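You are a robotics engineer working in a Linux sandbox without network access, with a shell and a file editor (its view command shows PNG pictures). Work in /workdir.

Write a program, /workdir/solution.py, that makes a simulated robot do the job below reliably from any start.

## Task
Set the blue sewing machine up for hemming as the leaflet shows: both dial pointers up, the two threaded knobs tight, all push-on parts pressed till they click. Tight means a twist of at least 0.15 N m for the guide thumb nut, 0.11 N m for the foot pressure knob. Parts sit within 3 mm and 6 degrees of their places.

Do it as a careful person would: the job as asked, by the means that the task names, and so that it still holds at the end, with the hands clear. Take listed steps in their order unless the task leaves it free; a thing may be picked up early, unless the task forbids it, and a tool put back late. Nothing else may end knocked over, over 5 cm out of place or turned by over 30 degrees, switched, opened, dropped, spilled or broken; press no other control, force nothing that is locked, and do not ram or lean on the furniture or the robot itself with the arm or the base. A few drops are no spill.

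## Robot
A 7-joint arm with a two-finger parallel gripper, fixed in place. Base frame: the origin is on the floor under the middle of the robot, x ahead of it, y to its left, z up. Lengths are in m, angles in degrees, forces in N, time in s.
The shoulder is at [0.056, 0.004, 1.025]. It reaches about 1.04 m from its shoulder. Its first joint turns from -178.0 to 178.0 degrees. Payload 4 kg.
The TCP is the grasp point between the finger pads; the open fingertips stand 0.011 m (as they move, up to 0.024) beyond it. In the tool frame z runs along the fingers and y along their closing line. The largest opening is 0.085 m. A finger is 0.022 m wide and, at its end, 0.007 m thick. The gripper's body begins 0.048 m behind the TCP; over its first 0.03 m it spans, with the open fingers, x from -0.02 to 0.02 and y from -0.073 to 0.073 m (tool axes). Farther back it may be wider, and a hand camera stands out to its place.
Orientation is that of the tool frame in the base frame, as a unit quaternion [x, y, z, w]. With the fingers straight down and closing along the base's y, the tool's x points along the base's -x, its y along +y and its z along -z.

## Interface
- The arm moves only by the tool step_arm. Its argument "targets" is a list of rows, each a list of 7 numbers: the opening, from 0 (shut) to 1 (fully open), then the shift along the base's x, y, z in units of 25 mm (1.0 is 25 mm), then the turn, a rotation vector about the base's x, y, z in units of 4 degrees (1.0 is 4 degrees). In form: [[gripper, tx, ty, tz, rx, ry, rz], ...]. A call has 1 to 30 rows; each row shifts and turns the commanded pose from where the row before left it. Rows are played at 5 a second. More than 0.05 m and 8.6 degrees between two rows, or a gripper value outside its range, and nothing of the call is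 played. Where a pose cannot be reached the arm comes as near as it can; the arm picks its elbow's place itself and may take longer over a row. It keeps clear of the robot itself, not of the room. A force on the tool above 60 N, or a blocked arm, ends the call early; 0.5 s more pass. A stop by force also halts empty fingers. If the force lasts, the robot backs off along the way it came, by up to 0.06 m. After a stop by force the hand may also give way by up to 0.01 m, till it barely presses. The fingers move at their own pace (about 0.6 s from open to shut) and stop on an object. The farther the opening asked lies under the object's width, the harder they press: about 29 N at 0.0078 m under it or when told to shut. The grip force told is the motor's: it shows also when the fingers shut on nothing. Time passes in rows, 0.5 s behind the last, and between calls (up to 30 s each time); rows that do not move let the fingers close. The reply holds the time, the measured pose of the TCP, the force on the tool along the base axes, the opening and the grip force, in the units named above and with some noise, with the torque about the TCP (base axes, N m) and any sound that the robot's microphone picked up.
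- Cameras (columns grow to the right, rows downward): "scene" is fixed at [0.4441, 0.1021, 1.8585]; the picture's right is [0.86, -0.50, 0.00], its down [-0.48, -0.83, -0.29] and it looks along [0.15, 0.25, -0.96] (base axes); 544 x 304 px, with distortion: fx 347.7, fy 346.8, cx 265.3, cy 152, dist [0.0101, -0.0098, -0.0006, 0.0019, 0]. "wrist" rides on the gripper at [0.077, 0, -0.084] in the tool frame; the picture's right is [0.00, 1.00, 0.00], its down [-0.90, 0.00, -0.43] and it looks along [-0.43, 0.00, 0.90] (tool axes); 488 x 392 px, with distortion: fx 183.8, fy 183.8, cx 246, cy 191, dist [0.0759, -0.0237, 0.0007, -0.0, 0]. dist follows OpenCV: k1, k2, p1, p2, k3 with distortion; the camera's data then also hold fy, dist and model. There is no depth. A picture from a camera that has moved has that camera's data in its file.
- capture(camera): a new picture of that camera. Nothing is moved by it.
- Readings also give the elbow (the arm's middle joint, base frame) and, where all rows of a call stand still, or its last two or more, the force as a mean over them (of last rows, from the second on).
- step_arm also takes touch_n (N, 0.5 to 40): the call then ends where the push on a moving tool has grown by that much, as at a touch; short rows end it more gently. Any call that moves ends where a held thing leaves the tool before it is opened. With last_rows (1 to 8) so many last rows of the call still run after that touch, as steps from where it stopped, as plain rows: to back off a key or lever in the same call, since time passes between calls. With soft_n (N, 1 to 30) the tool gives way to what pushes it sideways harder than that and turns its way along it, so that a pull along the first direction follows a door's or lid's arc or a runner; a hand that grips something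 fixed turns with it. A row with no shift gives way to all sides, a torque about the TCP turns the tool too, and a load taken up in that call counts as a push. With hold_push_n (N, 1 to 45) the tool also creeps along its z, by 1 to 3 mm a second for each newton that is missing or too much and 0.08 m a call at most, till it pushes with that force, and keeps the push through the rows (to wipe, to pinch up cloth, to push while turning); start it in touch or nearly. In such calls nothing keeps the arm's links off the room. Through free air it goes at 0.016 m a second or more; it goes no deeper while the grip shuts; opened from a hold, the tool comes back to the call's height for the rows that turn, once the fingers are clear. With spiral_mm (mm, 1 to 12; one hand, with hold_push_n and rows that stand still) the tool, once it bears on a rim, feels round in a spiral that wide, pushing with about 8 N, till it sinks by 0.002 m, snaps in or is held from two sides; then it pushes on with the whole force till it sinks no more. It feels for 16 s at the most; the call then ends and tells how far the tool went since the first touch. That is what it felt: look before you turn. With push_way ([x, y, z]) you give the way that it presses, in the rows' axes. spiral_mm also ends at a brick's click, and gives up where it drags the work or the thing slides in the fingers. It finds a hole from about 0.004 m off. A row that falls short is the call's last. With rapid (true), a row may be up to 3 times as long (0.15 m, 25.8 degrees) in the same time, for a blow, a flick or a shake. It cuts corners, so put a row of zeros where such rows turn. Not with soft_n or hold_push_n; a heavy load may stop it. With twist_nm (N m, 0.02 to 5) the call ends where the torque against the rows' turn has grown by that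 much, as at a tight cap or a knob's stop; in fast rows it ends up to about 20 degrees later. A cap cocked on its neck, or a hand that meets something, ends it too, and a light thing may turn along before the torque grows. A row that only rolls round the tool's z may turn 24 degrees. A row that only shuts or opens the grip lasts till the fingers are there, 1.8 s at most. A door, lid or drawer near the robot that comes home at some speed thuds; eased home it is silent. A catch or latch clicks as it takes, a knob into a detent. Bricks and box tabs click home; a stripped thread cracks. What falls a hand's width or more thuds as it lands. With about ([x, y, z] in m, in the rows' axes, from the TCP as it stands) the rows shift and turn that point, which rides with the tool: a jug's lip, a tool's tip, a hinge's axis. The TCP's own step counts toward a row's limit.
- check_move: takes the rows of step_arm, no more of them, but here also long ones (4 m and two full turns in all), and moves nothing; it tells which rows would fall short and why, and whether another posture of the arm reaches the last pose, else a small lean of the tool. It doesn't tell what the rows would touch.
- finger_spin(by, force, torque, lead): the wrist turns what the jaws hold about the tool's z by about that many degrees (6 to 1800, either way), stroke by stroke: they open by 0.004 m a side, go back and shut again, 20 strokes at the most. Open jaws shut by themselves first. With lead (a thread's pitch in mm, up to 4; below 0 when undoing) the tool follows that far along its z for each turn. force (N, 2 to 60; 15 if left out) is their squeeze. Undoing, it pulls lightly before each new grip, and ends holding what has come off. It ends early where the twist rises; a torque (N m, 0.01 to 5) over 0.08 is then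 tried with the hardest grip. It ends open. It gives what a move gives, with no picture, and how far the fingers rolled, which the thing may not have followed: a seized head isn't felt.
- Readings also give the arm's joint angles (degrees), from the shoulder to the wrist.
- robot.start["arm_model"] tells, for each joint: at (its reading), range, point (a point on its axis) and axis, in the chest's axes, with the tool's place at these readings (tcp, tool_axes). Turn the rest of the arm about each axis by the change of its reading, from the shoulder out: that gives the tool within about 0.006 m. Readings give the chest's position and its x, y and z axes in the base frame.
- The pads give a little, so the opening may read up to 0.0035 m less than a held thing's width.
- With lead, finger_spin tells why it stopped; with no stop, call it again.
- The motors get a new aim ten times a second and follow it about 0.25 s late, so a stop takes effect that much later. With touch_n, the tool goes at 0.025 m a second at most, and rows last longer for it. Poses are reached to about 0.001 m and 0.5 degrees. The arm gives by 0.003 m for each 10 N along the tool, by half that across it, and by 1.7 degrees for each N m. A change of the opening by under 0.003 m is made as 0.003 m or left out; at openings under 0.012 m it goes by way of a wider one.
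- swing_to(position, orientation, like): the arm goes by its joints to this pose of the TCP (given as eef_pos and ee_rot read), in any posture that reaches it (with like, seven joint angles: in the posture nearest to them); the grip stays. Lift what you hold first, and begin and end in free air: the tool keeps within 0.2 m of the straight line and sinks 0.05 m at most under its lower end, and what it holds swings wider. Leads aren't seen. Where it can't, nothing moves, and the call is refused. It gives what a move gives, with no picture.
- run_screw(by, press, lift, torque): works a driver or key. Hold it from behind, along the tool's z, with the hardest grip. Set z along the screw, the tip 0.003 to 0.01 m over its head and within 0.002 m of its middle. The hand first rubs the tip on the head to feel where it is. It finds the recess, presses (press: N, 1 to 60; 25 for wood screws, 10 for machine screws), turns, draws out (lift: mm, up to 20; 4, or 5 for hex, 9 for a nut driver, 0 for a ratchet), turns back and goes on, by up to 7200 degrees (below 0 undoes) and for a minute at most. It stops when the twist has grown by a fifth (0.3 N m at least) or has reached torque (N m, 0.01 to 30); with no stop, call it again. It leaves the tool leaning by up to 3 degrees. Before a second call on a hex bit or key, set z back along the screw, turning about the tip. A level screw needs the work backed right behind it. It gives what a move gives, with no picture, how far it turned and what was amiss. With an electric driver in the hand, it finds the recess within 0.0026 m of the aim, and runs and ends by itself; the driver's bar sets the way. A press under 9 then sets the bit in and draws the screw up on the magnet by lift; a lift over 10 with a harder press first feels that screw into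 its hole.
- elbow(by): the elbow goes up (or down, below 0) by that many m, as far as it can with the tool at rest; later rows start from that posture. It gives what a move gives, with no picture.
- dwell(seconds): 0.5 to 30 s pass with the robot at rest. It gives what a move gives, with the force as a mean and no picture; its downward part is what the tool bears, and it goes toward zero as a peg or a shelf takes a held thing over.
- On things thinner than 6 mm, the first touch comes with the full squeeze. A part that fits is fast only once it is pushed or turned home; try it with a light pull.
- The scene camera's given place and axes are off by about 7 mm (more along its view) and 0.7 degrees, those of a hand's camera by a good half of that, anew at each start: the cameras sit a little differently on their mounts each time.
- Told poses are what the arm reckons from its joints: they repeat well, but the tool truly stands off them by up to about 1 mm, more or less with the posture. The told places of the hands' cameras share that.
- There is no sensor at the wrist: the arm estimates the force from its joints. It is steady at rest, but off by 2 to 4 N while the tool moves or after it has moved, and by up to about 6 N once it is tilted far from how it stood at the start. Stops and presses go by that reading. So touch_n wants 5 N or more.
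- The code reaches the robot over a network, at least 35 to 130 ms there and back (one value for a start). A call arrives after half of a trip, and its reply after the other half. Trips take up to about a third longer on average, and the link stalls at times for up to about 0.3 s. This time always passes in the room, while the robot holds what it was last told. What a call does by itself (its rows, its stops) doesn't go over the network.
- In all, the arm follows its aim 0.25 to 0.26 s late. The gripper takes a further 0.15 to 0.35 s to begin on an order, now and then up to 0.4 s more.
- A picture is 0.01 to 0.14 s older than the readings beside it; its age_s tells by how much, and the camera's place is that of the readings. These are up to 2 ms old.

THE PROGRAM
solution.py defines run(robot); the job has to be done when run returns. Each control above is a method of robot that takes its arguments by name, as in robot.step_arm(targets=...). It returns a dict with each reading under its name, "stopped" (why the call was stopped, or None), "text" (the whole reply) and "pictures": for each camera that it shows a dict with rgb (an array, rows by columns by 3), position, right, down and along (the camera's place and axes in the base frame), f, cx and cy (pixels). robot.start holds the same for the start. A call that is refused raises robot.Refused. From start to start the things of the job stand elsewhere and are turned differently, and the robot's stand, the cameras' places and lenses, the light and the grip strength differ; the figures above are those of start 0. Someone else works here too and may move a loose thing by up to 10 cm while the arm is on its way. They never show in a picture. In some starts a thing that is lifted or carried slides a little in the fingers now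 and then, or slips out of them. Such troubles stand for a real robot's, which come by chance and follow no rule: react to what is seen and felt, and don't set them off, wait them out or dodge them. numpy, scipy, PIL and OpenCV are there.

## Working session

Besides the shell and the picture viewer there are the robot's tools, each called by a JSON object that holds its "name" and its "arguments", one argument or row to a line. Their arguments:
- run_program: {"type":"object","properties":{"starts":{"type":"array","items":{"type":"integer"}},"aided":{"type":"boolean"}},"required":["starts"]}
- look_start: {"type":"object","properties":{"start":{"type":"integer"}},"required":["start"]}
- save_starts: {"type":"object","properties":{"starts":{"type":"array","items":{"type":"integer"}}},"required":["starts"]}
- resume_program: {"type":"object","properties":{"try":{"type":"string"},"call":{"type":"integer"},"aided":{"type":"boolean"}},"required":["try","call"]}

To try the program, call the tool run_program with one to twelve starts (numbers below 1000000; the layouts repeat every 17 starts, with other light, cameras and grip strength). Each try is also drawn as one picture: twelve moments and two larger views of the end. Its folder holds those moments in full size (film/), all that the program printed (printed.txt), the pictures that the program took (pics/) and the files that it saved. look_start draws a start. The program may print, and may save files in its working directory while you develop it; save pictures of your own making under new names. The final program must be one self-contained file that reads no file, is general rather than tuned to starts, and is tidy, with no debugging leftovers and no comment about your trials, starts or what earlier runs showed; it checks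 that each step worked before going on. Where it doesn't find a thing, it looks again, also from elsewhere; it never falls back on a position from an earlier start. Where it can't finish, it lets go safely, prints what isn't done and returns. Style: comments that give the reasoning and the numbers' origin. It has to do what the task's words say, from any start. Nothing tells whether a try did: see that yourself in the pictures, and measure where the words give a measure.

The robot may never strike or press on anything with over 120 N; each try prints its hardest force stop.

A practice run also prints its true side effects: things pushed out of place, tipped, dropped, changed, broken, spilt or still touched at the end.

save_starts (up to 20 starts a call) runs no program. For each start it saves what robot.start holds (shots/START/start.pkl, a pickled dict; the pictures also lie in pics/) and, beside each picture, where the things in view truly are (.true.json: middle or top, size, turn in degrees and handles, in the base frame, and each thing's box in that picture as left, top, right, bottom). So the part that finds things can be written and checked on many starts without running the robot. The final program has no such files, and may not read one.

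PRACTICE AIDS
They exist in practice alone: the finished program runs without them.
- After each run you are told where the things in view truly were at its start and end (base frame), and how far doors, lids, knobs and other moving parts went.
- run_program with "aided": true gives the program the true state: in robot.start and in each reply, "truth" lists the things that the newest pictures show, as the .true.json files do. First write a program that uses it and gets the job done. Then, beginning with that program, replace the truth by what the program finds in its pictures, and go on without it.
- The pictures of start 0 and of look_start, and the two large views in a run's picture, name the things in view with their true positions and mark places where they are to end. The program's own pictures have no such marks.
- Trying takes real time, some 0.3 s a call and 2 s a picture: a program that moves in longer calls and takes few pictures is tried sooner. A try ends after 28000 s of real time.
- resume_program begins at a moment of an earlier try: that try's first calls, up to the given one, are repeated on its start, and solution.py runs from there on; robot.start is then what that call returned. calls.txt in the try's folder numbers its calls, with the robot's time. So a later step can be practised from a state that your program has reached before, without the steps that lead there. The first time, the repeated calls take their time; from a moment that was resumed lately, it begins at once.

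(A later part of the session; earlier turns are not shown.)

```bash
cd /workdir && cat src/a_geometry* src/b_model* src/c_motion*
```

```text
"""Set the blue sewing machine up for hemming, in the order of its leaflet.

The machine is found in the scene picture and measured with the wrist camera,
whose seat on the hand is calibrated on the way. Each part is then looked at
from close by, gripped, fitted, and checked by its click or by touch. A part
that has been moved or has slipped is sought, set upright and taken again.

Lengths are in m and angles in degrees; poses are 4 x 4 matrices in the base
frame. The sizes of the machine, the parts and the hand were measured in
calibrated pictures.
"""
from dataclasses import dataclass, field, replace
from functools import cached_property

import cv2
import numpy as np
from scipy.optimize import linear_sum_assignment
from scipy.sparse.csgraph import dijkstra
from scipy.spatial.transform import Rotation

X, Y, Z = np.eye(3)
TABLE = 0.74  # height of the table top, level with the foot of the arm


class Trouble(Exception):
    """A step did not work; it may be tried again."""


# ----------------------------------------------------------------- geometry

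def unit(v):
    v = np.asarray(v, float)
    return v / np.maximum(np.linalg.norm(v, axis=-1, keepdims=True), 1e-12)


def shift(offset):
    offset = np.asarray(offset, float)
    pose = np.tile(np.eye(4), offset.shape[:-1] + (1, 1))
    pose[..., :3, 3] = offset
    return pose


def turn(axis, degrees):
    """Rotation about an axis; an array of angles gives an array of poses."""
    angle = np.radians(degrees)[..., None, None]
    skew = np.zeros((4, 4))
    skew[:3, :3] = np.cross(np.eye(3), unit(axis))
    return np.eye(4) + np.sin(angle) * skew + (1 - np.cos(angle)) * (skew @ skew)


def nudge(change):
    """The pose for a shift and a rotation vector (radians), six numbers."""
    pose = shift(change[:3])
    pose[:3, :3] = Rotation.from_rotvec(change[3:6]).as_matrix()
    return pose


def apply(pose, points):
    points = np.asarray(points, float)
    moved = points @ np.swapaxes(pose[..., :3, :3], -1, -2)
    return moved + (pose[..., None, :3, 3] if pose.ndim > 2 and points.ndim > 1
                    else pose[..., :3, 3])


def inverse(pose):
    return np.linalg.inv(pose)


def flat_pose(x, y, z, yaw=0.0):
    return shift([x, y, z]) @ turn(Z, yaw)


def heading(vector):
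    return np.degrees(np.arctan2(vector[..., 1], vector[..., 0]))


def wrap(degrees):
    return (degrees + 180) % 360 - 180


def angle_between(a, b):
    return np.degrees(np.arccos(np.clip(np.sum(unit(a) * unit(b), -1), -1, 1)))


def pointing_down(azimuth, lean):
    """The hand pointing down with its camera towards `azimuth`. It leans about
    the closing line, its back towards the camera's side if `lean` is above 0."""
    return turn(Z, azimuth) @ turn(Y, lean) @ turn(X, 180.0)


@dataclass
class Solid:
    """A box; `rounding` of its edges along z makes it a cylinder."""
    frame: np.ndarray
    half: np.ndarray
    rounding: float = 0.0

    def distance(self, points):
        beyond = np.abs((points - self.frame[:3, 3]) @ self.frame[:3, :3]) - self.half
        x, y, z = beyond[..., 0] + self.rounding, beyond[..., 1] + self.rounding, beyond[..., 2]
        side = (np.hypot(np.maximum(x, 0), np.maximum(y, 0))
                + np.minimum(np.maximum(x, y), 0) - self.rounding)
        return (np.hypot(np.maximum(side, 0), np.maximum(z, 0))
                + np.minimum(np.maximum(side, z), 0))

    def placed(self, pose):
        return Solid(pose @ self.frame, self.half, self.rounding)

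    def points(self, step=0.012):
        """A grid of points that fills the solid out to its surface."""
        ticks = [np.linspace(-h, h, int(np.ceil(2 * h / step)) + 1) for h in self.half]
        grid = np.stack(np.meshgrid(*ticks), -1).reshape(-1, 3)
        if self.rounding:
            radius = np.maximum(np.hypot(grid[:, 0], grid[:, 1]), self.rounding)
            grid[:, :2] *= (self.rounding / radius)[:, None]
        return apply(self.frame, grid)


def box(x, y, z):
    """A box from its (low, high) limits along each axis."""
    limits = np.sort(np.array([x, y, z], float))
    return Solid(shift(limits.mean(1)), (limits[:, 1] - limits[:, 0]) / 2)


def cylinder(radius, z, x=0.0, y=0.0):
    return Solid(shift([x, y, np.mean(z)]), np.array([radius, radius, (z[1] - z[0]) / 2]), radius)


def distance_to(solids, points):
    """Signed distance of each point from the nearest solid, up to 0.1 m."""
    nearest = np.full(points.shape[:-1], 0.1)
    cloud = points.reshape(-1, 3)
    middle = (cloud.max(0) + cloud.min(0)) / 2
    spread = np.linalg.norm(cloud.max(0) - middle)
    for solid in solids:
        if solid.distance(middle) < spread + 0.1:
            nearest = np.minimum(nearest, solid.distance(points))
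    return nearest


# ------------------------------------------------------------- hand and arm

OPEN = 0.085
FINGER_HALF = 0.011
CAMERA = shift([0.077, 0, -0.084]) @ turn(Y, -25.5) @ turn(Z, 90.0)


def fingertip(gap):
    """How far the fingertips stand beyond the TCP. They ride on 57 mm links,
    which gives the stated 11 mm when open and 24 mm when shut."""
    swing = np.arcsin(gap / 2 / 0.0571 - 0.096)
    return 0.011 + 0.0571 * (np.cos(swing) - 0.7627)


def fingers(gap):
    tip, inner = fingertip(gap), gap / 2
    return [box(x, (side * inner, side * (inner + thick)), z)
            for side in (-1, 1)
            for x, thick, z in (((-FINGER_HALF, FINGER_HALF), 0.007, (tip - 0.01, tip)),
                                ((-FINGER_HALF, FINGER_HALF), 0.012, (tip - 0.042, tip - 0.01)))]


def hand_body(gap):
    """The finger links, the gripper's body and the camera with its bracket."""
    tip, inner = fingertip(gap), gap / 2
    elbow = 0.061 + 0.012 * gap / OPEN
    knuckle = inner + 0.028
    links = [box((-0.018, 0.018), (side * min(inner, 0.02 if k else 1), side * out), z)
             for side in (-1, 1)
             for k, (out, z) in enumerate((
                 (knuckle, (tip - 0.058, tip - 0.042)),
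                 ((knuckle + elbow) / 2 + 0.004, (tip - 0.076, tip - 0.058)),
                 (elbow, (tip - 0.102, tip - 0.076))))]
    return links + [box((-0.02, 0.02), (-0.025, 0.025), (-0.1, -0.048)),
                    cylinder(0.038, (-0.17, -0.098)),
                    box((-0.056, -0.036), (-0.014, 0.014), (-0.12, -0.083)),
                    box((0.05, 0.097), (-0.014, 0.014), (-0.118, -0.083)),
                    box((0.036, 0.077), (-0.046, 0.046), (-0.172, -0.135))]


def cloud(solids, step=0.012):
    return np.vstack([solid.points(step) for solid in solids])


class Kinematics:
    """The arm from robot.start["arm_model"]: shoulder and wrist are nearly ball joints."""

    SWIVELS = np.arange(-60.0, 61.0, 10.0)

    def __init__(self, start):
        model, chest = start["arm_model"], np.array(start["chest position"])
        self.at, self.range = np.array(model["at"]), np.array(model["range"])
        self.points, self.axes = np.array(model["point"]) + chest, unit(model["axis"])
        self.tool = shift(np.array(model["tcp"]) + chest)
        self.tool[:3, :3] = Rotation.from_matrix(np.array(model["tool_axes"]).T).as_matrix()
        self.shoulder = np.array([*self.points[0, :2], self.points[1, 2]])
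        chain = [self.points[1], self.points[3], self.points[5], self.tool[:3, 3]]
        self.upper, self.fore, self.hand = np.linalg.norm(np.diff(chain, axis=0), axis=1)

    def forward(self, q):
        """Tool poses, joint points and joint axes for postures (n x 7)."""
        pose = np.tile(np.eye(4), (len(q), 1, 1))
        points, axes = [], []
        for joint, (point, axis) in enumerate(zip(self.points, self.axes)):
            points.append(apply(pose, point))
            axes.append(pose[:, :3, :3] @ axis)
            pose = pose @ shift(point) @ turn(axis, q[:, joint] - self.at[joint]) @ shift(-point)
        return pose @ self.tool, np.stack(points, 1), np.stack(axes, 1)

    def refine(self, q, targets, rounds=8):
        """Postures near q that come as close to the target poses as the joints allow."""
        for _ in range(rounds):
            tool, points, axes = self.forward(q)
            spin = Rotation.from_matrix(targets[:, :3, :3] @ np.swapaxes(tool[:, :3, :3], 1, 2))
            error = np.hstack([targets[:, :3, 3] - tool[:, :3, 3], 0.3 * spin.as_rotvec()])
            rates = np.concatenate([np.cross(axes, tool[:, None, :3, 3] - points), 0.3 * axes], 2)
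            normal = np.swapaxes(rates, 1, 2) @ rates + 2e-4 * np.eye(6)
            change = np.degrees(rates @ np.linalg.solve(normal, error[..., None]))[..., 0]
            change /= np.maximum(1, np.abs(change).max(1, keepdims=True) / 15)
            q = np.clip(q + change, self.range[:, 0] + 2, self.range[:, 1] - 2)
        return q

    def postures(self, targets):
        """Elbow-up postures for poses (n x 4 x 4) with their costs, in closed form:
        one for each swivel of the elbow and each side to which the wrist can bend."""
        span = targets[:, :3, 3] - self.hand * targets[:, :3, 2] - self.shoulder
        reach, along = np.linalg.norm(span, axis=1)[:, None], unit(span)
        bend = (reach ** 2 - self.upper ** 2 - self.fore ** 2) / (2 * self.upper * self.fore)
        rise = (reach ** 2 + self.upper ** 2 - self.fore ** 2) / (2 * self.upper * reach)
        rise = np.arccos(np.clip(rise, -1, 1))[..., None]
        side = unit(np.cross(Z, along))
        swivel = np.radians(self.SWIVELS)[None, :, None]
        out = np.cos(swivel) * np.cross(along, side)[:, None] + np.sin(swivel) * side[:, None]
        upper = np.cos(rise) * along[:, None] + np.sin(rise) * out
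        q1, q2 = heading(upper), angle_between(upper, Z)
        frame = turn(Z, q1) @ turn(Y, q2)
        q3 = -heading(np.einsum("nsi,nsij->nsj", span[:, None] - self.upper * upper,
                                frame[..., :3, :3]))
        q4 = np.degrees(np.arccos(np.clip(bend, -1, 1))) + 0 * q3
        frame = frame @ turn(Z, -q3) @ turn(Y, q4)
        wrist = np.swapaxes(frame[..., :3, :3], -1, -2) @ (targets @ turn(Z, 180.0))[:, None, :3, :3]
        q5, q6 = -heading(wrist[..., :, 2]), angle_between(wrist[..., :, 2], Z)
        q7 = wrap(heading(wrist[..., 2, :]) + 180)
        q = np.concatenate([np.stack([q1, q2, q3, q4, q5, q6, q7], -1),
                            np.stack([q1, q2, q3, q4, wrap(q5 + 180), -q6, wrap(q7 + 180)], -1)], 1)
        # Near the stretched elbow and the straight wrist small moves need big joint turns.
        margin = np.minimum(q - self.range[:, 0], self.range[:, 1] - q)
        margin[..., 3] = np.minimum(margin[..., 3], q[..., 3] - 12)
        margin[..., 5] = np.minimum(margin[..., 5], np.abs(q[..., 5]) - 5)
        cost = ((np.maximum(0, 1 - margin / 20) ** 2).sum(-1) * 2
                + (np.tile(self.SWIVELS, 2) / 50) ** 2 + (q[..., 5] < 0))
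        # The scene camera's pole stands behind the shoulder.
        usable = (margin.min(-1) > 4) & (np.abs(q[..., 0]) < 125) & (np.abs(q[..., 2]) < 100)
        return q, np.where(usable, cost, np.inf)

    def link_clearance(self, solids, q):
        """Room between the solids and the arm's links, which taper at the wrist."""
        points = self.forward(q)[1]
        share = np.linspace(0, 1, 7)[None, :, None]
        spine = np.concatenate([points[:, a, None] * (1 - share) + points[:, b, None] * share
                                for a, b in ((2, 3), (3, 5), (5, 6))], 1)
        radius = np.r_[np.full(14, 0.058), 0.058, 0.052, 0.046, np.full(4, 0.04)]
        return (distance_to(solids, spine) - radius).min(1)


# -------------------------------------------------------------- the machine
# Its frame: on the table under the middle of the black patch on top,
# x towards the handwheel, y towards the leaflet.

BED, TOP = 0.055, 0.205
FRONT, RIGHT = -0.0432, 0.108  # the faces of the column
WELL, WELL_RIM = (-0.1425, -0.0785), 0.051
STUD = (-0.0705, -0.081)  # for the hem guide and its nut
KNOB_STUD = (-0.1425, -0.0027)
COVER_HOLES = (-0.092, -0.045, 0.023, 0.088)
DIAL_X, UPPER_SHAFT, LOWER_SHAFT = 0.0755, 0.1655, 0.098

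MACHINE = [
    box((-0.189, 0.113), (-0.123, 0.044), (0, WELL_RIM)),  # the bed, and its rim round the recess
    box((-0.189, -0.166), (-0.123, 0.044), (0, BED)),
    box((-0.119, 0.113), (-0.123, 0.044), (0, BED)),
    box((-0.166, -0.119), (-0.123, -0.1063), (0, BED)),
    box((-0.166, -0.119), (-0.0507, 0.044), (0, BED)),
    box((-0.21, 0.134), (-0.05, -0.025), (0, 0.008)),  # the lugs that bolt it down
    box((-0.169, -0.113), (FRONT, 0.034), (0.085, TOP)),  # head
    box((-0.153, -0.132), (-0.034, 0.005), (BED, 0.085)),  # presser foot
    box((-0.113, 0.042), (-0.034, 0.034), (0.135, TOP)),  # arm
    box((0.042, RIGHT), (FRONT, 0.037), (BED, TOP)),  # column
]
FITTINGS = [
    box((-0.021, -0.003), (0.034, 0.048), (0.166, 0.274)),  # thread hook
    box((RIGHT, 0.131), (-0.009, 0.001), (UPPER_SHAFT - 0.005, UPPER_SHAFT + 0.005)),
    cylinder(0.004, (BED, 0.071), *STUD),
    cylinder(0.004, (TOP, 0.216), *KNOB_STUD),
    *(cylinder(0.006, (TOP, top), x) for x, top in zip(COVER_HOLES, (0.217, 0.225, 0.217, 0.231))),
    *(box((DIAL_X - 0.004, DIAL_X + 0.004), (-0.058, FRONT), (z - 0.004, z + 0.004))
      for z in (UPPER_SHAFT, LOWER_SHAFT)),
]
# The leaflet, its stand and the wall, with 5 mm of play in where they stand.
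FURNITURE = [
    box((-0.339, 0.135), (0.214, 0.5), (0.152, 0.171)),
    box((-0.326, -0.3), (0.22, 0.5), (0, 0.155)),
    box((0.096, 0.122), (0.22, 0.5), (0, 0.155)),
    box((-0.32, 0.114), (0, 0.335), (-0.03, 0.008)).placed(shift([0, 0.251, 0.17]) @ turn(X, 54.0)),
    box((-1.0, 1.0), (0.45, 0.8), (0, 1.2)),
]


# ------------------------------------------------------------------- motion

ROOMY = 0.022  # swing_to strays from the joints' straight line, so it needs this much room


def high_posture(bearing, roll):
    """The hand high over the table's near edge, where it can swing and turn freely."""
    return np.array([bearing, 12, 0, 72, 0, 85, roll])


class Motion:
    """Moves the arm among known solids and keeps its latest readings."""

    def __init__(self, robot):
        self.robot = robot
        self.reading = robot.start
        self.arm = Kinematics(robot.start)
        self.opening = OPEN  # the opening that is asked for
        self.load = []  # solids of the held part, in the tool frame
        self.heard = ""

    @property
    def tool(self):
        pose = shift(self.reading["eef_pos"])
        pose[:3, :3] = Rotation.from_quat(self.reading["ee_rot"]).as_matrix()
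        return pose

    @property
    def joints(self):
        return np.array(self.reading["joint angles"])

    @property
    def gap(self):
        return self.reading["finger_gap"]

    @property
    def force(self):
        return np.array(self.reading["wrist_force"])

    def call(self, control, **arguments):
        self.reading = getattr(self.robot, control)(**arguments)
        self.heard += self.reading["text"]
        return self.reading["stopped"]

    def play(self, rows, **options):
        """Play rows of (shift in m, rotation vector in degrees); tells why they stopped."""
        targets = [[self.opening / OPEN, *map(float, row[:3] / 0.025), *map(float, row[3:] / 4)]
                   for row in rows]
        for first in range(0, len(targets), 30):
            stopped = self.call("step_arm", targets=targets[first:first + 30], **options)
            if stopped:
                return stopped
        return None

    def rest(self, rows=1, **options):
        return self.play(np.zeros((rows, 6)), **options)

    def grip(self, opening):
        opening = float(np.clip(opening, 0, OPEN))
        if opening != self.opening:
            self.opening = opening
            self.rest()

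    def follow(self, poses, begin=None, **options):
        """Go through the poses, one a row. Rows count from the commanded pose, which has to be
        given as `begin` where a load has pushed the tool off it."""
        poses = np.array([self.tool if begin is None else begin, *poses])
        spins = Rotation.from_matrix(poses[1:, :3, :3] @ np.swapaxes(poses[:-1, :3, :3], 1, 2))
        rows = np.hstack([np.diff(poses[:, :3, 3], axis=0), spins.as_rotvec(degrees=True)])
        return self.play(rows, **options)

    def straight(self, target, stride=0.02, **options):
        """Go to a pose in a straight line, `stride` m a row."""
        tool = self.tool
        spin = Rotation.from_matrix(target[:3, :3] @ tool[:3, :3].T).as_rotvec(degrees=True)
        way = np.r_[target[:3, 3] - tool[:3, 3], spin]
        count = int(max(np.linalg.norm(way[:3]) / stride, np.linalg.norm(spin) / 8)) + 1
        return self.play(np.tile(way / count, (count, 1)), **options)

    def reach(self, target, within=0.0004, **options):
        """A straight move through free air that has to arrive."""
        for _ in range(2):
            if self.miss(target) > within and self.straight(target, **options):
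                raise Trouble("the hand met something on its way")
        if self.miss(target) > within + 0.003:
            raise Trouble("the hand fell short of its pose")

    def miss(self, target):
        """How far the tool is from a pose; a turn counts by its arc at 0.06 m."""
        error = inverse(target) @ self.tool
        return max(np.linalg.norm(error[:3, 3]), 0.06 * Rotation.from_matrix(error[:3, :3]).magnitude())

    def clearance(self, solids, q, points):
        tools = self.arm.forward(q)[0]
        return np.minimum(distance_to(solids, apply(tools, points)).min(1),
                          self.arm.link_clearance(solids, q))

    def rate(self, solids, ways):
        """The best posture and its cost for each way (n x k poses, joined by straight moves)."""
        q, cost = self.arm.postures(ways.reshape(-1, 4, 4))
        q, cost = q.reshape(*ways.shape[:2], -1, 7), cost.reshape(*ways.shape[:2], -1).max(1)
        cost[np.ptp(q, axis=1).max(-1) > 100] = np.inf  # a joint would pass through its end
        for _ in range(4):
            best = cost.argmin(1)
            chosen = q[np.arange(len(q)), :, best]
            room = self.arm.link_clearance(solids, chosen.reshape(-1, 7)).reshape(len(q), -1).min(1)
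            costs = np.where(room > 0.006, cost.min(1), np.inf)
            cost[room <= 0.006, best[room <= 0.006]] = np.inf
        return chosen[:, 0], costs

    def straight_ways_out(self, q):
        """Chains of postures that lead up, and back along the hand, while the arm reaches."""
        tool = self.arm.forward(q[None])[0][0]
        for way, count in ((Z, 7), (unit(Z - 2 * tool[:3, 2]), 4)):
            chain = [q]
            for step in range(1, count + 1):
                chain.append(self.arm.refine(chain[-1][None], (shift(0.05 * step * way) @ tool)[None])[0])
            yield [posture for posture in chain[1:] if posture[3] > 12]

    def winding_ways_out(self, solids, q, points):
        """Chains of small joint moves, each the best of many for height and room."""
        chance = np.random.default_rng(0)
        for liking in (1.5, 4.0):
            chain, room = [q], self.clearance(solids, q[None], points)[0]
            while len(chain) < 30 and self.arm.forward(chain[-1][None])[0][0, 2, 3] < TABLE + 0.36:
                moves = chance.normal(size=(60, 7)) * [0.6, 1, 1, 2, 2, 2, 4] * np.clip(room / 0.007, 1, 3)
                tries = np.clip(chain[-1] + moves, self.arm.range[:, 0] + 5, self.arm.range[:, 1] - 5)
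                tries[:, 3] = np.maximum(tries[:, 3], 14)
                rooms = self.clearance(solids, tries, points)
                worth = self.arm.forward(tries)[0][:, 2, 3] + liking * np.minimum(rooms, 0.03)
                for best in np.argsort(-worth)[:10]:
                    between = np.linspace(chain[-1], tries[best], 5)[1:]
                    if self.clearance(solids, between, points).min() > min(room - 0.0005, 0.005):
                        chain, room = chain + [tries[best]], rooms[best]
                        break
                else:
                    break
            yield chain[1:]

    def route(self, solids, begin, goal, points):
        """Legs (posture, posture, roomy) that lead from one posture to another by joint moves
        on which the tool's points stay clear, or None. Narrow places are left in short steps."""
        chains = []
        for ways_out in (self.straight_ways_out, lambda q: self.winding_ways_out(solids, q, points)):
            chains += [(end, chain) for end, q in enumerate((begin, goal)) for chain in ways_out(q)]
            legs = self.shortest(solids, [begin, goal], chains, points)
            if legs:
                return legs
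        return None

    def junctions(self, ends):
        """Postures in free air by which the arm may go from one end to the other."""
        return [high_posture(heading(tool[:3, 3] - self.arm.shoulder), end[6])
                for tool in self.arm.forward(ends)[0] for end in ends]

    def toll(self, q):
        """By how much more than its length a way through these postures counts."""
        return np.zeros(len(q))

    def shortest(self, solids, nodes, chains, points):
        """The shortest free way between two postures, over the chains and the junctions."""
        steps = set()
        for last, chain in chains:
            for posture in chain:
                steps |= {(last, len(nodes)), (len(nodes), last)}
                last, nodes = len(nodes), nodes + [posture]
        nodes = np.vstack(nodes + self.junctions(np.array(nodes[:2])))
        length = np.linalg.norm((nodes[:, None] - nodes) * [1, 1, 1, 1, 0.6, 0.6, 0.4], axis=2) + 15
        room = self.clearance(solids, nodes, points)
        # A quick look a third of the way from either end rules most legs out.
        thirds = ((2 * nodes[:, None] + nodes) / 3).reshape(-1, 7)
        tolls = self.toll(thirds).reshape(length.shape)
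        fare = length * (1 + (tolls + tolls.T) / 2)
        price = fare + 150 * (np.minimum.outer(room, room) < ROOMY)
        blocked = self.clearance(solids, thirds, points[::len(points) // 25]).reshape(price.shape) < 0.01
        price[blocked | blocked.T] = np.inf
        for leg in steps:
            price[leg] = fare[leg] * (1 - 10 / length[leg])
        roomy = {}
        while True:
            total, before = dijkstra(price, indices=0, return_predecessors=True)
            if not np.isfinite(total[1]):
                return None
            path = [1]
            while path[0]:
                path.insert(0, before[path[0]])
            legs = list(zip(path, path[1:]))
            unchecked = [leg for leg in legs if leg not in roomy]
            if not unchecked:
                return [(nodes[a], nodes[b], roomy[a, b]) for a, b in legs]
            a, b = unchecked[0]
            q = np.linspace(nodes[a], nodes[b], int(length[a, b] / 2.5) + 3)
            rooms = self.clearance(solids, q[::3], points[::5])
            if rooms.min() > 0.01 or (a, b) in steps:
                rooms = self.clearance(solids, q, points)
            roomy[a, b] = rooms.min() >= ROOMY and (a, b) not in steps
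            if (a, b) in steps:
                needed = min(0.002, room[a] - 0.002 if a < 2 else 1, room[b] - 0.002 if b < 2 else 1)
            else:
                needed = 0.01
                price[a, b] = fare[a, b] + (0 if roomy[a, b] else 150)
            if rooms.min() < needed:
                price[a, b] = price[b, a] = np.inf

    def travel(self, solids, target, posture):
        """Go to a pose in the given posture. False, with nothing moved, if there is no way."""
        goal = self.arm.refine(posture[None], target[None])[0]
        points = cloud(fingers(self.gap) + hand_body(self.gap) + self.load, 0.014)
        legs, pending = self.route(solids, self.joints, goal, points), []
        if legs is None:
            return False
        for a, b, roomy in legs:
            # With a load, swing_to may go a way of its own; short swings keep it near the planned one.
            stops = np.linspace(a, b, int(np.abs(b - a).max() / 35) + 2)
            for begin, end in zip(stops, stops[1:]):
                if roomy:
                    self.glide(pending)
                    pending = []
                if not (roomy and self.swing(end)):
                    pending.append((begin, end))
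        self.glide(pending)
        self.reach(target)
        return True

    def swing(self, q):
        """Go to a posture by the joints; False if the robot's own planner declines."""
        pose = self.arm.forward(q[None])[0][0]
        try:
            stopped = self.call("swing_to", position=pose[:3, 3].tolist(), like=q.tolist(),
                                orientation=Rotation.from_matrix(pose[:3, :3]).as_quat().tolist())
        except self.robot.Refused:
            return False
        if stopped:
            raise Trouble("the arm met something on its way")
        return True

    def glide(self, moves):
        """Lead the tool, row by row, along the way that these joint moves would take it."""
        poses = []
        for a, b in moves:
            fine = self.arm.forward(np.linspace(a, b, 21))[0]
            steps = np.linalg.norm(np.diff(fine[:, :3, 3], axis=0), axis=1) / 0.026
            spins = Rotation.from_matrix(fine[1:, :3, :3] @ np.swapaxes(fine[:-1, :3, :3], 1, 2))
            count = int(20 * max(steps.max(), np.degrees(spins.magnitude().max()) / 7)) + 1
            if not poses:
                self.reach(fine[0], within=0.004)
            poses.extend(self.arm.forward(np.linspace(a, b, count + 1)[1:])[0])
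        if poses and self.follow(poses):
            raise Trouble("the hand met something on its way")
```

```bash
cd /workdir && cat src/d_vision* src/e_parts*
```

```text
# ------------------------------------------------------------------- vision
# An outline is an n x 4 x 3 array. For each of its points it holds the place, the
# direction of the edge, the outward direction, and the weights of red, green and
# blue by which the inside exceeds the outside (all zero where that is not known).

ANY, DARKER, LIGHTER = (0, 0, 0), (-0.6, -0.6, -0.6), (0.6, 0.6, 0.6)
LESS_BLUE, LESS_YELLOW = (1, 0, -1), (-0.5, 0, 1)


def outline(points, along, out, contrast):
    return np.stack(np.broadcast_arrays(points, unit(along), unit(out), np.array(contrast, float)), 1)


def ring(radius, z, x=0.0, y=0.0, contrast=ANY):
    count = int(np.clip(radius / 0.0004, 10, 48))
    out = turn(Z, np.arange(count) * 360 / count)[:, :3, 0]
    return outline([x, y, z] + radius * out, np.cross(Z, out), out, contrast)


def line(a, b, out, contrast=ANY, step=0.004):
    a, b = np.array(a, float), np.array(b, float)
    count = max(3, int(np.linalg.norm(b - a) / step))
    return outline(a + (np.arange(count)[:, None] + 1) / (count + 1) * (b - a), b - a, out, contrast)


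def polygon(corners, z, contrast=ANY, step=0.004):
    """A level outline through corners that run anticlockwise."""
    corners = np.c_[corners, np.full(len(corners), z)]
    return np.vstack([line(a, b, np.cross(b - a, Z), contrast, step)
                      for a, b in zip(corners, np.roll(corners, -1, 0))])


def rectangle(x, y, z, contrast=ANY, step=0.004):
    return polygon([(x[0], y[0]), (x[1], y[0]), (x[1], y[1]), (x[0], y[1])], z, contrast, step)


def moved(pose, edges):
    edges = edges.copy()
    edges[:, :3] = edges[:, :3] @ pose[:3, :3].T
    edges[:, 0] += pose[:3, 3]
    return edges


def contour(solid, eye):
    """The outline of a solid as seen from `eye`: a box's edges, or a cylinder's rims and flanks."""
    x, y, z = solid.half
    if solid.rounding:
        eye = apply(inverse(solid.frame), eye)
        aside = np.degrees(np.arccos(x / max(x, np.hypot(*eye[:2]))))
        corners = x * turn(Z, heading(eye) + np.array([-aside, aside]))[:, :3, 0]
        edges = [ring(x, -z), ring(x, z)]
    else:
        corners = np.array([(-x, -y, 0), (x, -y, 0), (x, y, 0), (-x, y, 0)])
        edges = [polygon(corners[:, :2], height, step=0.003) for height in (-z, z)]
    if z > 0.003:
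        edges += [line(corner - z * Z, corner + z * Z, corner, step=0.002) for corner in corners]
    return moved(solid.frame, np.vstack(edges))


def silhouette(solids, eye):
    """Those edges of a thing that stand against its background, as seen from `eye`."""
    edges = np.vstack([contour(solid, eye) for solid in solids])
    sight = unit(edges[:, 0] - eye)
    aside = 0.0008 * unit(np.cross(edges[:, 1], sight))
    rays = edges[:, 0] + np.arange(-0.04, 0.04, 0.0015)[:, None, None] * sight
    one, other = (distance_to(solids, rays + offset).min(0) < 0.0002 for offset in (aside, -aside))
    return edges[one != other]


def glint(solid):
    """The bright band along the top of a shiny cylinder that lies along x."""
    (x, _, z), (radius, _, half) = solid.frame[:3, 3], solid.half
    return rectangle((x - half, x + half), (-0.55 * radius, 0.55 * radius), z + 0.9 * radius, LIGHTER, 0.0015)


class View:
    """A picture with its camera. From the arm's readings a wrist picture knows the hand in it."""

    def __init__(self, picture, reading=None, mount=np.eye(4)):
        self.rgb = picture["rgb"].astype(np.float32)
        self.focal = np.array([picture["f"], picture.get("fy", picture["f"])])
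        self.centre = np.array([picture["cx"], picture["cy"]])
        self.dist = np.array(picture.get("dist", np.zeros(5)))
        self.told = shift(picture["position"])
        axes = np.array([picture["right"], picture["down"], picture["along"]]).T
        self.told[:3, :3] = Rotation.from_matrix(axes).as_matrix()
        self.hand = []
        if reading:
            # Counting from the TCP's reading keeps seeing and moving in one frame.
            self.tool = self.told @ inverse(CAMERA)
            self.tool[:3, 3] = reading["eef_pos"]
            self.told, self.posture = self.tool @ CAMERA, np.array(reading["joint angles"])
            gap = reading["finger_gap"]
            self.hand = [solid.placed(self.tool) for solid in fingers(gap) + hand_body(gap)]
        self.news = np.ones(self.rgb.shape[:2], np.float32)  # where edges count; see `compare`
        self.seat(mount)
        self.mask_hand()

    def seat(self, mount):
        """Correct the camera's told pose by how it truly sits on its mount."""
        self.pose = self.told @ mount
        self.eye = self.pose[:3, 3]

    def mask_hand(self):
        self.free = self.uncovered(self.hand, 4)

    def uncovered(self, solids, margin):
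        """A mask of the pixels on which none of the solids shows."""
        covered = np.zeros(self.rgb.shape[:2], np.uint8)
        for solid in solids:
            points = solid.points(max(0.008, solid.half.max() / 6))
            points = points[(points - self.eye) @ self.pose[:3, 2] > 0.02]
            if len(points):
                cv2.fillConvexPoly(covered, cv2.convexHull(self.project(points).astype(np.int32)), 1)
        free = 1 - cv2.dilate(covered, np.ones((2 * margin + 1,) * 2)).astype(np.float32)
        free[:3] = free[-3:] = free[:, :3] = free[:, -3:] = 0
        return free

    def compare(self, earlier, anyway):
        """Let only those edges count that are new since an earlier picture from the same place,
        or that lie on the solids `anyway`. The arm comes back to within two pixels."""
        now, then = (np.log(cv2.GaussianBlur(view.rgb, (0, 0), 1.0) + 12) for view in (self, earlier))
        now, near = now - np.median(now - then), np.ones((5, 5))
        changed = np.maximum(now - cv2.dilate(then, near), cv2.erode(then, near) - now).max(2) > 0.07
        self.news = np.maximum(cv2.dilate(np.float32(changed), np.ones((7, 7))), 1 - self.uncovered(anyway, 4))

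    def project(self, points):
        """Pixels of base-frame points; those behind or far beside land outside."""
        local = (points - self.eye) @ self.pose[:3, :3]
        flat = local[..., :2] / np.maximum(local[..., 2:], 1e-3)
        r2 = np.minimum((flat ** 2).sum(-1, keepdims=True), 3.0)
        k1, k2, p1, p2, k3 = self.dist
        cross = 2 * flat[..., :1] * flat[..., 1:]
        bent = (flat * (1 + r2 * (k1 + r2 * (k2 + r2 * k3)))
                + cross * [p1, p2] + (r2 + 2 * np.minimum(flat ** 2, 3.0)) * [p2, p1])
        return bent * self.focal + self.centre

    def sample(self, pixels, image=None, method=cv2.INTER_LINEAR):
        grid = np.clip(pixels, -99, 9999).reshape(len(pixels), -1, 2).astype(np.float32)
        values = cv2.remap(self.rgb if image is None else image, grid, None, method)
        return values.reshape(pixels.shape[:-1] + values.shape[2:])

    def sees(self, points, solids=()):
        """Which points are in the picture, and hidden neither by the hand nor by a solid."""
        seen = self.sample(self.project(points), self.free) > 0.99
        if seen.any() and len(solids):
            away = np.r_[0.002:0.02:0.003, 0.02:0.3:0.012][:, None, None]
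            towards = self.eye - points[seen]
            rays = points[seen] + away * unit(towards)
            before = away[..., 0] < np.linalg.norm(towards, axis=-1)
            seen[seen] = ~((distance_to(solids, rays) < -0.0006) & before).any(0)
        return seen

    def trace(self, edges, reach):
        """Look across each outline point for the strongest edge within `reach` pixels.
        Gives its pixel, the normal there, and how clearly (0 to 1) it runs as it should."""
        at = self.project(edges[:, 0])
        along = unit(self.project(edges[:, 0] + 1e-4 * edges[:, 1]) - at)
        normal = along[:, ::-1] * [1, -1]
        outward = self.project(edges[:, 0] + 1e-4 * edges[:, 2]) - at
        normal *= np.where((normal * outward).sum(1, keepdims=True) < 0, -1, 1)
        steps = np.arange(-reach - 1, reach + 1.01, 0.25)
        grid = (at[:, None, None] + steps[:, None, None] * normal[:, None, None]
                + np.array([[-0.8], [0], [0.8]]) * along[:, None, None])
        profile = self.sample(grid, method=cv2.INTER_CUBIC).mean(2)
        drop = (profile[:, :-6] - profile[:, 6:]) / (profile.mean(1, keepdims=True) + 12)
        strength = np.where(edges[:, 3].any(1)[:, None], np.einsum("nsc,nc->ns", drop, edges[:, 3]),
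                            np.linalg.norm(drop, axis=2))
        peak = strength[:, 1:-1].argmax(1) + 1
        low, top, high = (strength[np.arange(len(at)), peak + k] for k in (-1, 0, 1))
        between = np.clip(0.5 * (low - high) / np.minimum(low - 2 * top + high, -1e-9), -1, 1)
        found = at + (steps[peak + 3] + 0.25 * between)[:, None] * normal
        ends = self.sample(found[:, None] + np.array([[-0.75], [0.75]]) * along[:, None])
        lengthwise = np.linalg.norm((ends[:, 0] - ends[:, 1]) / (ends.mean(1) + 12), axis=1)
        clear = np.clip(1 - (2 * lengthwise ** 2 + 0.05 ** 2) / np.maximum(top, 0.01) ** 2, 0, 1)
        return found, normal, clear * (top >= np.maximum(low, high)) * self.sample(found, self.news)


def fit_edges(scene, spread, reaches):
    """Find the unknowns for which the outlines of `scene(unknowns)`, pairs of view and
    outline, lie on the pictures' edges. `spread` is how far each may be from zero.
    Gives the unknowns and, for each pair, the share of points that lie on an edge."""
    values, probes = np.zeros(len(spread)), np.diag(spread) / 100
    for reach in reaches:
        traced = [view.trace(edges, reach) for view, edges in scene(values)]

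        def gaps(values):
            return [((view.project(edges[:, 0]) - at) * normal).sum(1)
                    for (view, edges), (at, normal, _) in zip(scene(values), traced)]

        gap, clear = np.concatenate(gaps(values)), np.concatenate([trace[2] for trace in traced])
        slopes = np.array([np.concatenate(gaps(values + probe)) - gap for probe in probes]).T * 100
        change = np.zeros(len(spread))
        for _ in range(8):
            # Points that caught a wrong edge lose their weight; a pixel is good to about 0.5.
            weight = 4 * clear / (1 + ((gap + slopes @ change) / max(0.4, reach / 4)) ** 2)
            change = -np.linalg.solve(slopes.T * weight @ slopes + np.eye(len(spread)),
                                      slopes.T * weight @ gap + values / spread)
        values = values + change * spread
    return values, np.array([np.mean(np.sqrt(trace[2]) * np.exp(-gap ** 4))
                             for gap, trace in zip(gaps(values), traced)])


def freedom(*spreads):
    """The moves for `align`: shifts along and turns (radians) about a thing's own axes."""
    return np.diag(spreads)[np.flatnonzero(spreads)]


def align(views, outline_from, pose, moves, solids=(), reaches=(2.5, 1.5)):
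    """Lay a thing's outline, which may depend on where it is seen from, on the pictures. `moves`
    are the likely changes of its pose. Gives the pose and the share of the outline that fits."""
    shown = [(view, outline_from(apply(inverse(pose), view.eye))) for view in views]
    shown = [(view, edges[view.sees(moved(pose, edges)[:, 0], solids)]) for view, edges in shown]
    shown = [(view, seen) for view, seen in shown if len(seen) >= 6]
    if not shown:
        return pose, 0.0

    def scene(values):
        return [(view, moved(pose @ nudge(values @ moves), seen)) for view, seen in shown]

    values, shares = fit_edges(scene, np.ones(len(moves)), reaches)
    return pose @ nudge(values @ moves), np.average(shares, weights=[len(seen) for _, seen in shown])


# ---------------------------------------------------------------- the parts
# A part's frame stands under its middle as it lies there, z up.

@dataclass
class Look:
    """What a part looks like."""
    edges: np.ndarray  # its outline
    top: float  # height of the face by which it is sought
    face: np.ndarray  # points of that face
    colour: tuple  # usual value and spread of each of the `shades` there
    hole: float = 0.0  # log of the brightness in its middle against that of the face
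    turns: int = 0  # after how many degrees its outline repeats; 0 if it is round
    depth: float = 0.007  # how far under `top` its edges count in a search
    bulky: bool = False  # its outline is a silhouette, which changes with the point of view


# Redness, yellowness and lightness against the table, as medians over many pictures.
BLACK = ((-0.05, -0.05, -0.8), (0.12, 0.08, 0.55))
CREAM = ((-0.03, 0.02, 0.4), (0.08, 0.05, 0.45))
IVORY = ((-0.03, 0.12, 0.4), (0.08, 0.04, 0.45))
STEEL = ((-0.08, -0.04, 0.3), (0.08, 0.035, 0.55))
BRASS = ((0.15, 0.58, 0.1), (0.1, 0.17, 0.6))
AMBER = ((0.2, 0.9, 0.0), (0.12, 0.35, 0.5))
RED = ((0.9, -0.62, -0.4), (0.22, 0.2, 0.4))
BLUE = ((-0.29, -0.32, -0.75), (0.12, 0.12, 0.45))


def round_look(radius, top, colour, bore=0.0, hole=0.0, more=(), contrast=ANY, foot=False):
    """A round part with a flat top, perhaps with a bore. Where top and side are of one
    shade, the edge of its `foot` shows better than the near edge of its top."""
    rings = ([ring(radius, z, contrast=contrast) for z in (top, 0)[:1 + foot]]
             + [ring(bore, top)] * bool(bore) + list(more))
    return Look(np.vstack(rings), top, ring((radius + bore) / 2, top)[:, 0], colour, hole)


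def dial_look(colour):
    pointer = polygon([(0.0035, -0.005), (0.02, 0), (0.0035, 0.005)], 0.018, DARKER, 0.0015)
    return replace(round_look(0.021, 0.018, colour, more=[pointer]), turns=360)


def flat_look(x, y, top, colour, more, turns, step=0.004):
    """A part with a rectangular top."""
    face = rectangle(np.add(x, (0.004, -0.004)), np.add(y, (0.004, -0.004)), top)[:, 0]
    return Look(np.vstack([rectangle(x, y, top, step=step), *more]), top, face, colour, np.nan, turns)


ALL_ROUND = tuple(range(-180, 180, 15))
LEANS = (0, -12, 12, -24, 24, -36, 36, -48)


@dataclass(frozen=True)
class Hold:
    """Where the fingers take a part."""
    width: float  # between the pads
    low: float  # height of the lowest fingertip
    sides: tuple = ALL_ROUND  # azimuths from which the hand may come
    x: float = 0.0
    play: float = 0.006  # how far the pads may be set off along their width
    on_corner: bool = False  # a leaning hand has its lowest corner right on the axis

    def grasps(self, lean, aside):
        """The tool pose for each side. The more the hand leans, the nearer the pads'
        lowest corner comes to the part's axis, so that they keep a long contact."""
        pose, side = pointing_down(0.0, lean), np.sign(lean)
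        offset = FINGER_HALF * np.cos(np.radians(lean)) * max(0, 1 - abs(lean) / 50) * (not self.on_corner)
        corner = apply(pose, [side * FINGER_HALF, 0, fingertip(self.width)])
        pose = shift([side * offset + aside, 0, self.low] - corner) @ pose
        return shift(self.x * X) @ turn(Z, np.array(self.sides, float)) @ pose


@dataclass(eq=False)
class Part:
    name: str
    shape: list  # solids
    look: Look
    seat: np.ndarray = None  # where it belongs, in the machine's frame
    entry: float = 0.0  # how far before its seat it meets its pin or socket
    holds: tuple = ()  # the first serves to fit it, the others only to move it
    leans: tuple = LEANS  # of the hand, for fitting it
    rests: float = 0.0  # height of its foot over the table, where it lies
    drop: float = 0.0  # it is let go this much early: over a narrow well, or on top of its thread
    clicks: bool = False
    twist: float = 0.0  # N m, if it is screwed on
    feel: tuple = None  # x and z of the spot where a fingertip can feel that it is seated
    falls: tuple = (90, 180)  # tilts about its y at which it rests, and looks other than upright
    waist: tuple = None  # x, z and width of the place where it is taken when it has fallen
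    shiny: tuple = ()  # the solids that glint when it lies; their rims are lost in reflections
    inner: np.ndarray = field(default_factory=lambda: np.eye(4))  # see `fallen`

    @property
    def keyed(self):
        return self.look.turns > 0

    @cached_property
    def points(self):
        return cloud(self.shape)

    @property
    def middle(self):
        return (self.points.min(0) + self.points.max(0)) / 2

    @property
    def height(self):
        return self.points[:, 2].max()

    @property
    def radius(self):
        return np.linalg.norm(self.points[:, :2], axis=1).max()

    def at(self, pose):
        return [solid.placed(pose) for solid in self.shape]

    def outline(self, eye):
        """Its edges as seen from a point of its frame."""
        return silhouette(self.shape, eye) if self.look.bulky else self.look.edges


def disc(name, radius, height, look, seat, entry, low, **more):
    usual = dict(holds=(Hold(2 * radius, low),), feel=(0, height), waist=(0, height / 2, 2 * radius))
    return Part(name, look=look, seat=seat, entry=entry,
                **{"shape": [cylinder(radius, (0, height))], **usual, **more})


def reel(radius, core, height, flange):
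    return [cylinder(radius, (0, flange)), cylinder(core, (flange, height - flange)),
            cylinder(radius, (height - flange, height))]


def on_top(hole, height):
    return shift([COVER_HOLES[hole], 0.0003, TOP + height])


def on_front(height):
    """A dial's seat: its face to the front and its pointer, the part's x, up."""
    return shift([DIAL_X, FRONT - 0.002, height]) @ turn(X, 90.0) @ turn(Z, 90.0)


CASE = disc("bobbin case", 0.016, 0.0145, round_look(0.016, 0.0145, BLACK, 0.0113, np.nan, foot=True),
            shift([*WELL, 0.036]), 0.015, 0.008, drop=0.0115, feel=(0.0135, 0.0145))
BOBBIN = disc("wound bobbin", 0.0102, 0.012, round_look(0.0102, 0.012, IVORY, 0.0029, -0.6),
              shift([*WELL, 0.0375]), 0.0135, 0.005, drop=0.0095, falls=(90,))
LID = Part("bobbin cover",
           [box((-0.023, 0.023), (-0.027, 0.027), (0, 0.004)),
            box((-0.002, 0.002), (-0.012, 0.012), (0.004, 0.012))],
           flat_look((-0.023, 0.023), (-0.027, 0.027), 0.004, STEEL, [], 180, 0.003),
           shift([*WELL, WELL_RIM]), 0.004, (Hold(0.004, 0.0055, (-90, 90), play=0),), rests=0.012,
           clicks=True, feel=(0, 0.012), falls=(159, 180), waist=(0, 0.002, 0.054))
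GUIDE = Part("hem guide",
             [box((-0.036, 0.039), (-0.011, 0.011), (0, 0.003)),
              box((-0.039, -0.036), (-0.028, 0.028), (0, 0.016))],
             flat_look((-0.036, 0.039), (-0.011, 0.011), 0.003, STEEL,
                       [ring(0.0035, 0.003, 0.0023), ring(0.003, 0.003, 0.0293),
                        rectangle((-0.039, -0.036), (-0.028, 0.028), 0.016)], 360, 0.003),
             shift([STUD[0] - 0.0015, STUD[1], BED]), 0.016,
             (Hold(0.003, 0.005, (-90, 90), -0.0375, 0.012), Hold(0.056, 0.002, (0, 180), -0.0375, 0)),
             feel=(0.041, 0.003), falls=(190,), waist=(-0.0375, 0.008, 0.056))
NUT = disc("guide thumb nut", 0.0115, 0.011, round_look(0.0113, 0.011, BRASS, 0.0033, -0.6, foot=True),
           shift([*STUD, BED + 0.003]), 0.013, 0.003, leans=(24, 30, -24, -36), drop=0.006, twist=0.15,
           feel=(-0.007, 0.011), falls=(90,))
LENGTH_DIAL = disc("length dial", 0.0215, 0.018, dial_look(RED), on_front(LOWER_SHAFT), 0.011, 0.004,
                   leans=(-24, -36, -48, -60), clicks=True)
STITCH_DIAL = replace(LENGTH_DIAL, name="stitch dial", look=dial_look(CREAM), seat=on_front(UPPER_SHAFT))
HANDWHEEL = disc("small handwheel", 0.0275, 0.022, round_look(0.027, 0.022, CREAM, 0.0115, -0.1),
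                 shift([RIGHT + 0.0068, KNOB_STUD[1], UPPER_SHAFT]) @ turn(Y, 90.0), 0.0155, 0.004,
                 leans=(-36, -48, -56, -64), clicks=True)
COVER = Part("top cover", [box((-0.109, 0.109), (-0.028, 0.028), (0, 0.012))],
             flat_look((-0.109, 0.109), (-0.028, 0.028), 0.012, CREAM,
                       [ring(r, 0.012, x + 0.001, contrast=DARKER)
                        for x, r in zip(COVER_HOLES, (0.0065, 0.0055) * 2)], 360, 0.006),
             shift([-0.0014, 0.0003, TOP]), 0.026,
             tuple(Hold(0.056, 0.003, (0, 180), x, 0) for x in (0.028, 0, -0.028)),
             feel=(-0.068, 0.012), falls=())
KNOB = disc("foot pressure knob", 0.0125, 0.018,
            round_look(0.012, 0.018, BLACK, contrast=DARKER, foot=True),
            shift([*KNOB_STUD, TOP]), 0.011, 0.006, drop=0.006, twist=0.11)
POST = Part("thread guide post",
            [cylinder(0.003, (0, 0.0103)), cylinder(0.008, (0.0103, 0.014)), cylinder(0.004, (0.014, 0.027)),
             cylinder(0.007, (0.027, 0.0335)), cylinder(0.0075, (0.0335, 0.0373))],
            round_look(0.0075, 0.037, STEEL, more=[ring(0.008, 0.014)]),
            on_top(0, 0.002), 0.01, (Hold(0.015, 0.022),), rests=0.008, clicks=True,
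            feel=(0, 0.037), falls=(90,), waist=(0, 0.032, 0.015), shiny=(0, 1, 2, 4))
TENSION = disc("tension wheel", 0.0115, 0.014, round_look(0.0113, 0.014, AMBER, foot=True),
               on_top(1, 0.013), 0.007, 0.004, clicks=True)
BARE_BOBBIN = disc("bare steel bobbin", 0.01, 0.012, round_look(0.0101, 0.012, STEEL, 0.0029, -0.6),
                   on_top(3, 0.013), 0.013, 0.002, shape=reel(0.01, 0.005, 0.012, 0.0015),
                   feel=None, falls=(90,), shiny=(0, 1, 2))
SPOOL_PIN = Part("spool pin",
                 [cylinder(0.003, (0, 0.0103)), cylinder(0.009, (0.0103, 0.014)),
                  cylinder(0.0033, (0.014, 0.075)), cylinder(0.002, (0.075, 0.087))],
                 replace(round_look(0.009, 0.014, CREAM, contrast=LESS_YELLOW), hole=np.nan),
                 on_top(2, 0.002), 0.01, (Hold(0.0065, 0.016, play=0),), rests=0.008, clicks=True,
                 feel=(0, 0.087), falls=(95.5,), waist=(0, 0.03, 0.0065))
FELT = disc("spool felt", 0.016, 0.005, round_look(0.016, 0.005, RED, 0.0038, np.nan, foot=True),
            on_top(2, 0.015), 0.074, 0.0, holds=(Hold(0.032, 0.0003, play=0, on_corner=True),),
            rests=0.012, feel=None, falls=())
SPOOL = Part("hemming thread spool", reel(0.016, 0.0145, 0.056, 0.003),
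             round_look(0.016, 0.056, IVORY, 0.0036, -0.6),
             on_top(2, 0.02), 0.069, (Hold(0.032, 0.03), Hold(0.032, 0.042)),
             falls=(90,), waist=(0, 0.028, 0.0305))
CAP = Part("spool cap", [cylinder(0.0167, (0, 0.004)), cylinder(0.0075, (0.004, 0.014))],
           replace(round_look(0.0165, 0.004, BLUE, more=[ring(0.0023, 0.014, contrast=DARKER)]), hole=np.nan),
           on_top(2, 0.076), 0.011, (Hold(0.015, 0.005),), clicks=True,
           feel=(0, 0.014), falls=(132.6, 180), waist=(0, 0.002, 0.0334))

# In the order of the leaflet.
PARTS = (CASE, BOBBIN, LID, GUIDE, NUT, LENGTH_DIAL, STITCH_DIAL, HANDWHEEL, COVER, KNOB,
         POST, TENSION, BARE_BOBBIN, SPOOL_PIN, FELT, SPOOL, CAP)
DIALS = (LENGTH_DIAL, STITCH_DIAL)
PEGGED = (POST, SPOOL_PIN)  # these two stand only in their holes in the rack
# The rack: a base, a deck with those two holes on its x axis, and pads for the bobbin cover and the felt.
RACK = Part("rack", [box((-0.06, 0.06), (-0.1, 0.02), (0, 0.004)), box((-0.06, 0.06), (-0.02, 0.02), (0, 0.018)),
                     box((-0.0425, -0.0175), (-0.0855, -0.046), (0, 0.012)),
                     box((0.0265, 0.0455), (-0.0755, -0.056), (0, 0.012))], None)


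def fallen(part, tilt):
    """A part that has tipped over about its y, described as a part of its own. Its frame
    stands level under the waist, and `inner` is the pose of the true part in it."""
    x, z, width = part.waist
    inner = turn(Y, float(tilt)) @ shift([-x, 0, -z])
    rise = -cloud(part.at(inner))[:, 2].min()
    inner = shift(rise * Z) @ inner
    shape = part.at(inner)
    if tilt == 180 and part is not LID:  # all but the case show their socket underneath
        socket = (0.0033, -0.6) if part is not CASE else (0.0, 0.0)
        look = round_look(width / 2 - 0.0003, part.height, part.look.colour, *socket,
                          foot=part in (CASE, KNOB, TENSION))
    else:
        edges = np.vstack([glint(shape[k]) for k in part.shiny] or [silhouette(shape, 0.3 * Z)])
        edges = edges[edges[:, 2, 2] > -0.3]  # the lower halves of its rims are hidden
        # Points well inside it show its colour from wherever it is seen.
        core = cloud([Solid(solid.frame, solid.half / 2, solid.rounding / 2) for solid in shape], 0.005)
        look = Look(edges, edges[:, 0, 2].max(), core, part.look.colour, np.nan, 360, 1.0, not part.shiny)
    holds = [Hold(width, max(0.0015, rise - 0.01), (0, 180) if look.turns else ALL_ROUND, play=0)]
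    if tilt == 90:  # it can also be moved by its ends
        holds.append(Hold(part.height, holds[0].low, (-90, 90), part.height / 2 - z, 0))
    return replace(part, shape=shape, look=look, holds=tuple(holds), inner=inner, rests=0.0)


STANCES = {part: [part] + [fallen(part, tilt) for tilt in part.falls] for part in PARTS}


def stance_of(part, pose):
    """The way in which a part lies at this pose, and the level frame of that stance."""
    tilt = angle_between(pose[:3, 2], Z)
    stance = min(STANCES[part], key=lambda stance: abs(angle_between(stance.inner[:3, 2], Z) - tilt))
    return stance, pose @ inverse(stance.inner)
```

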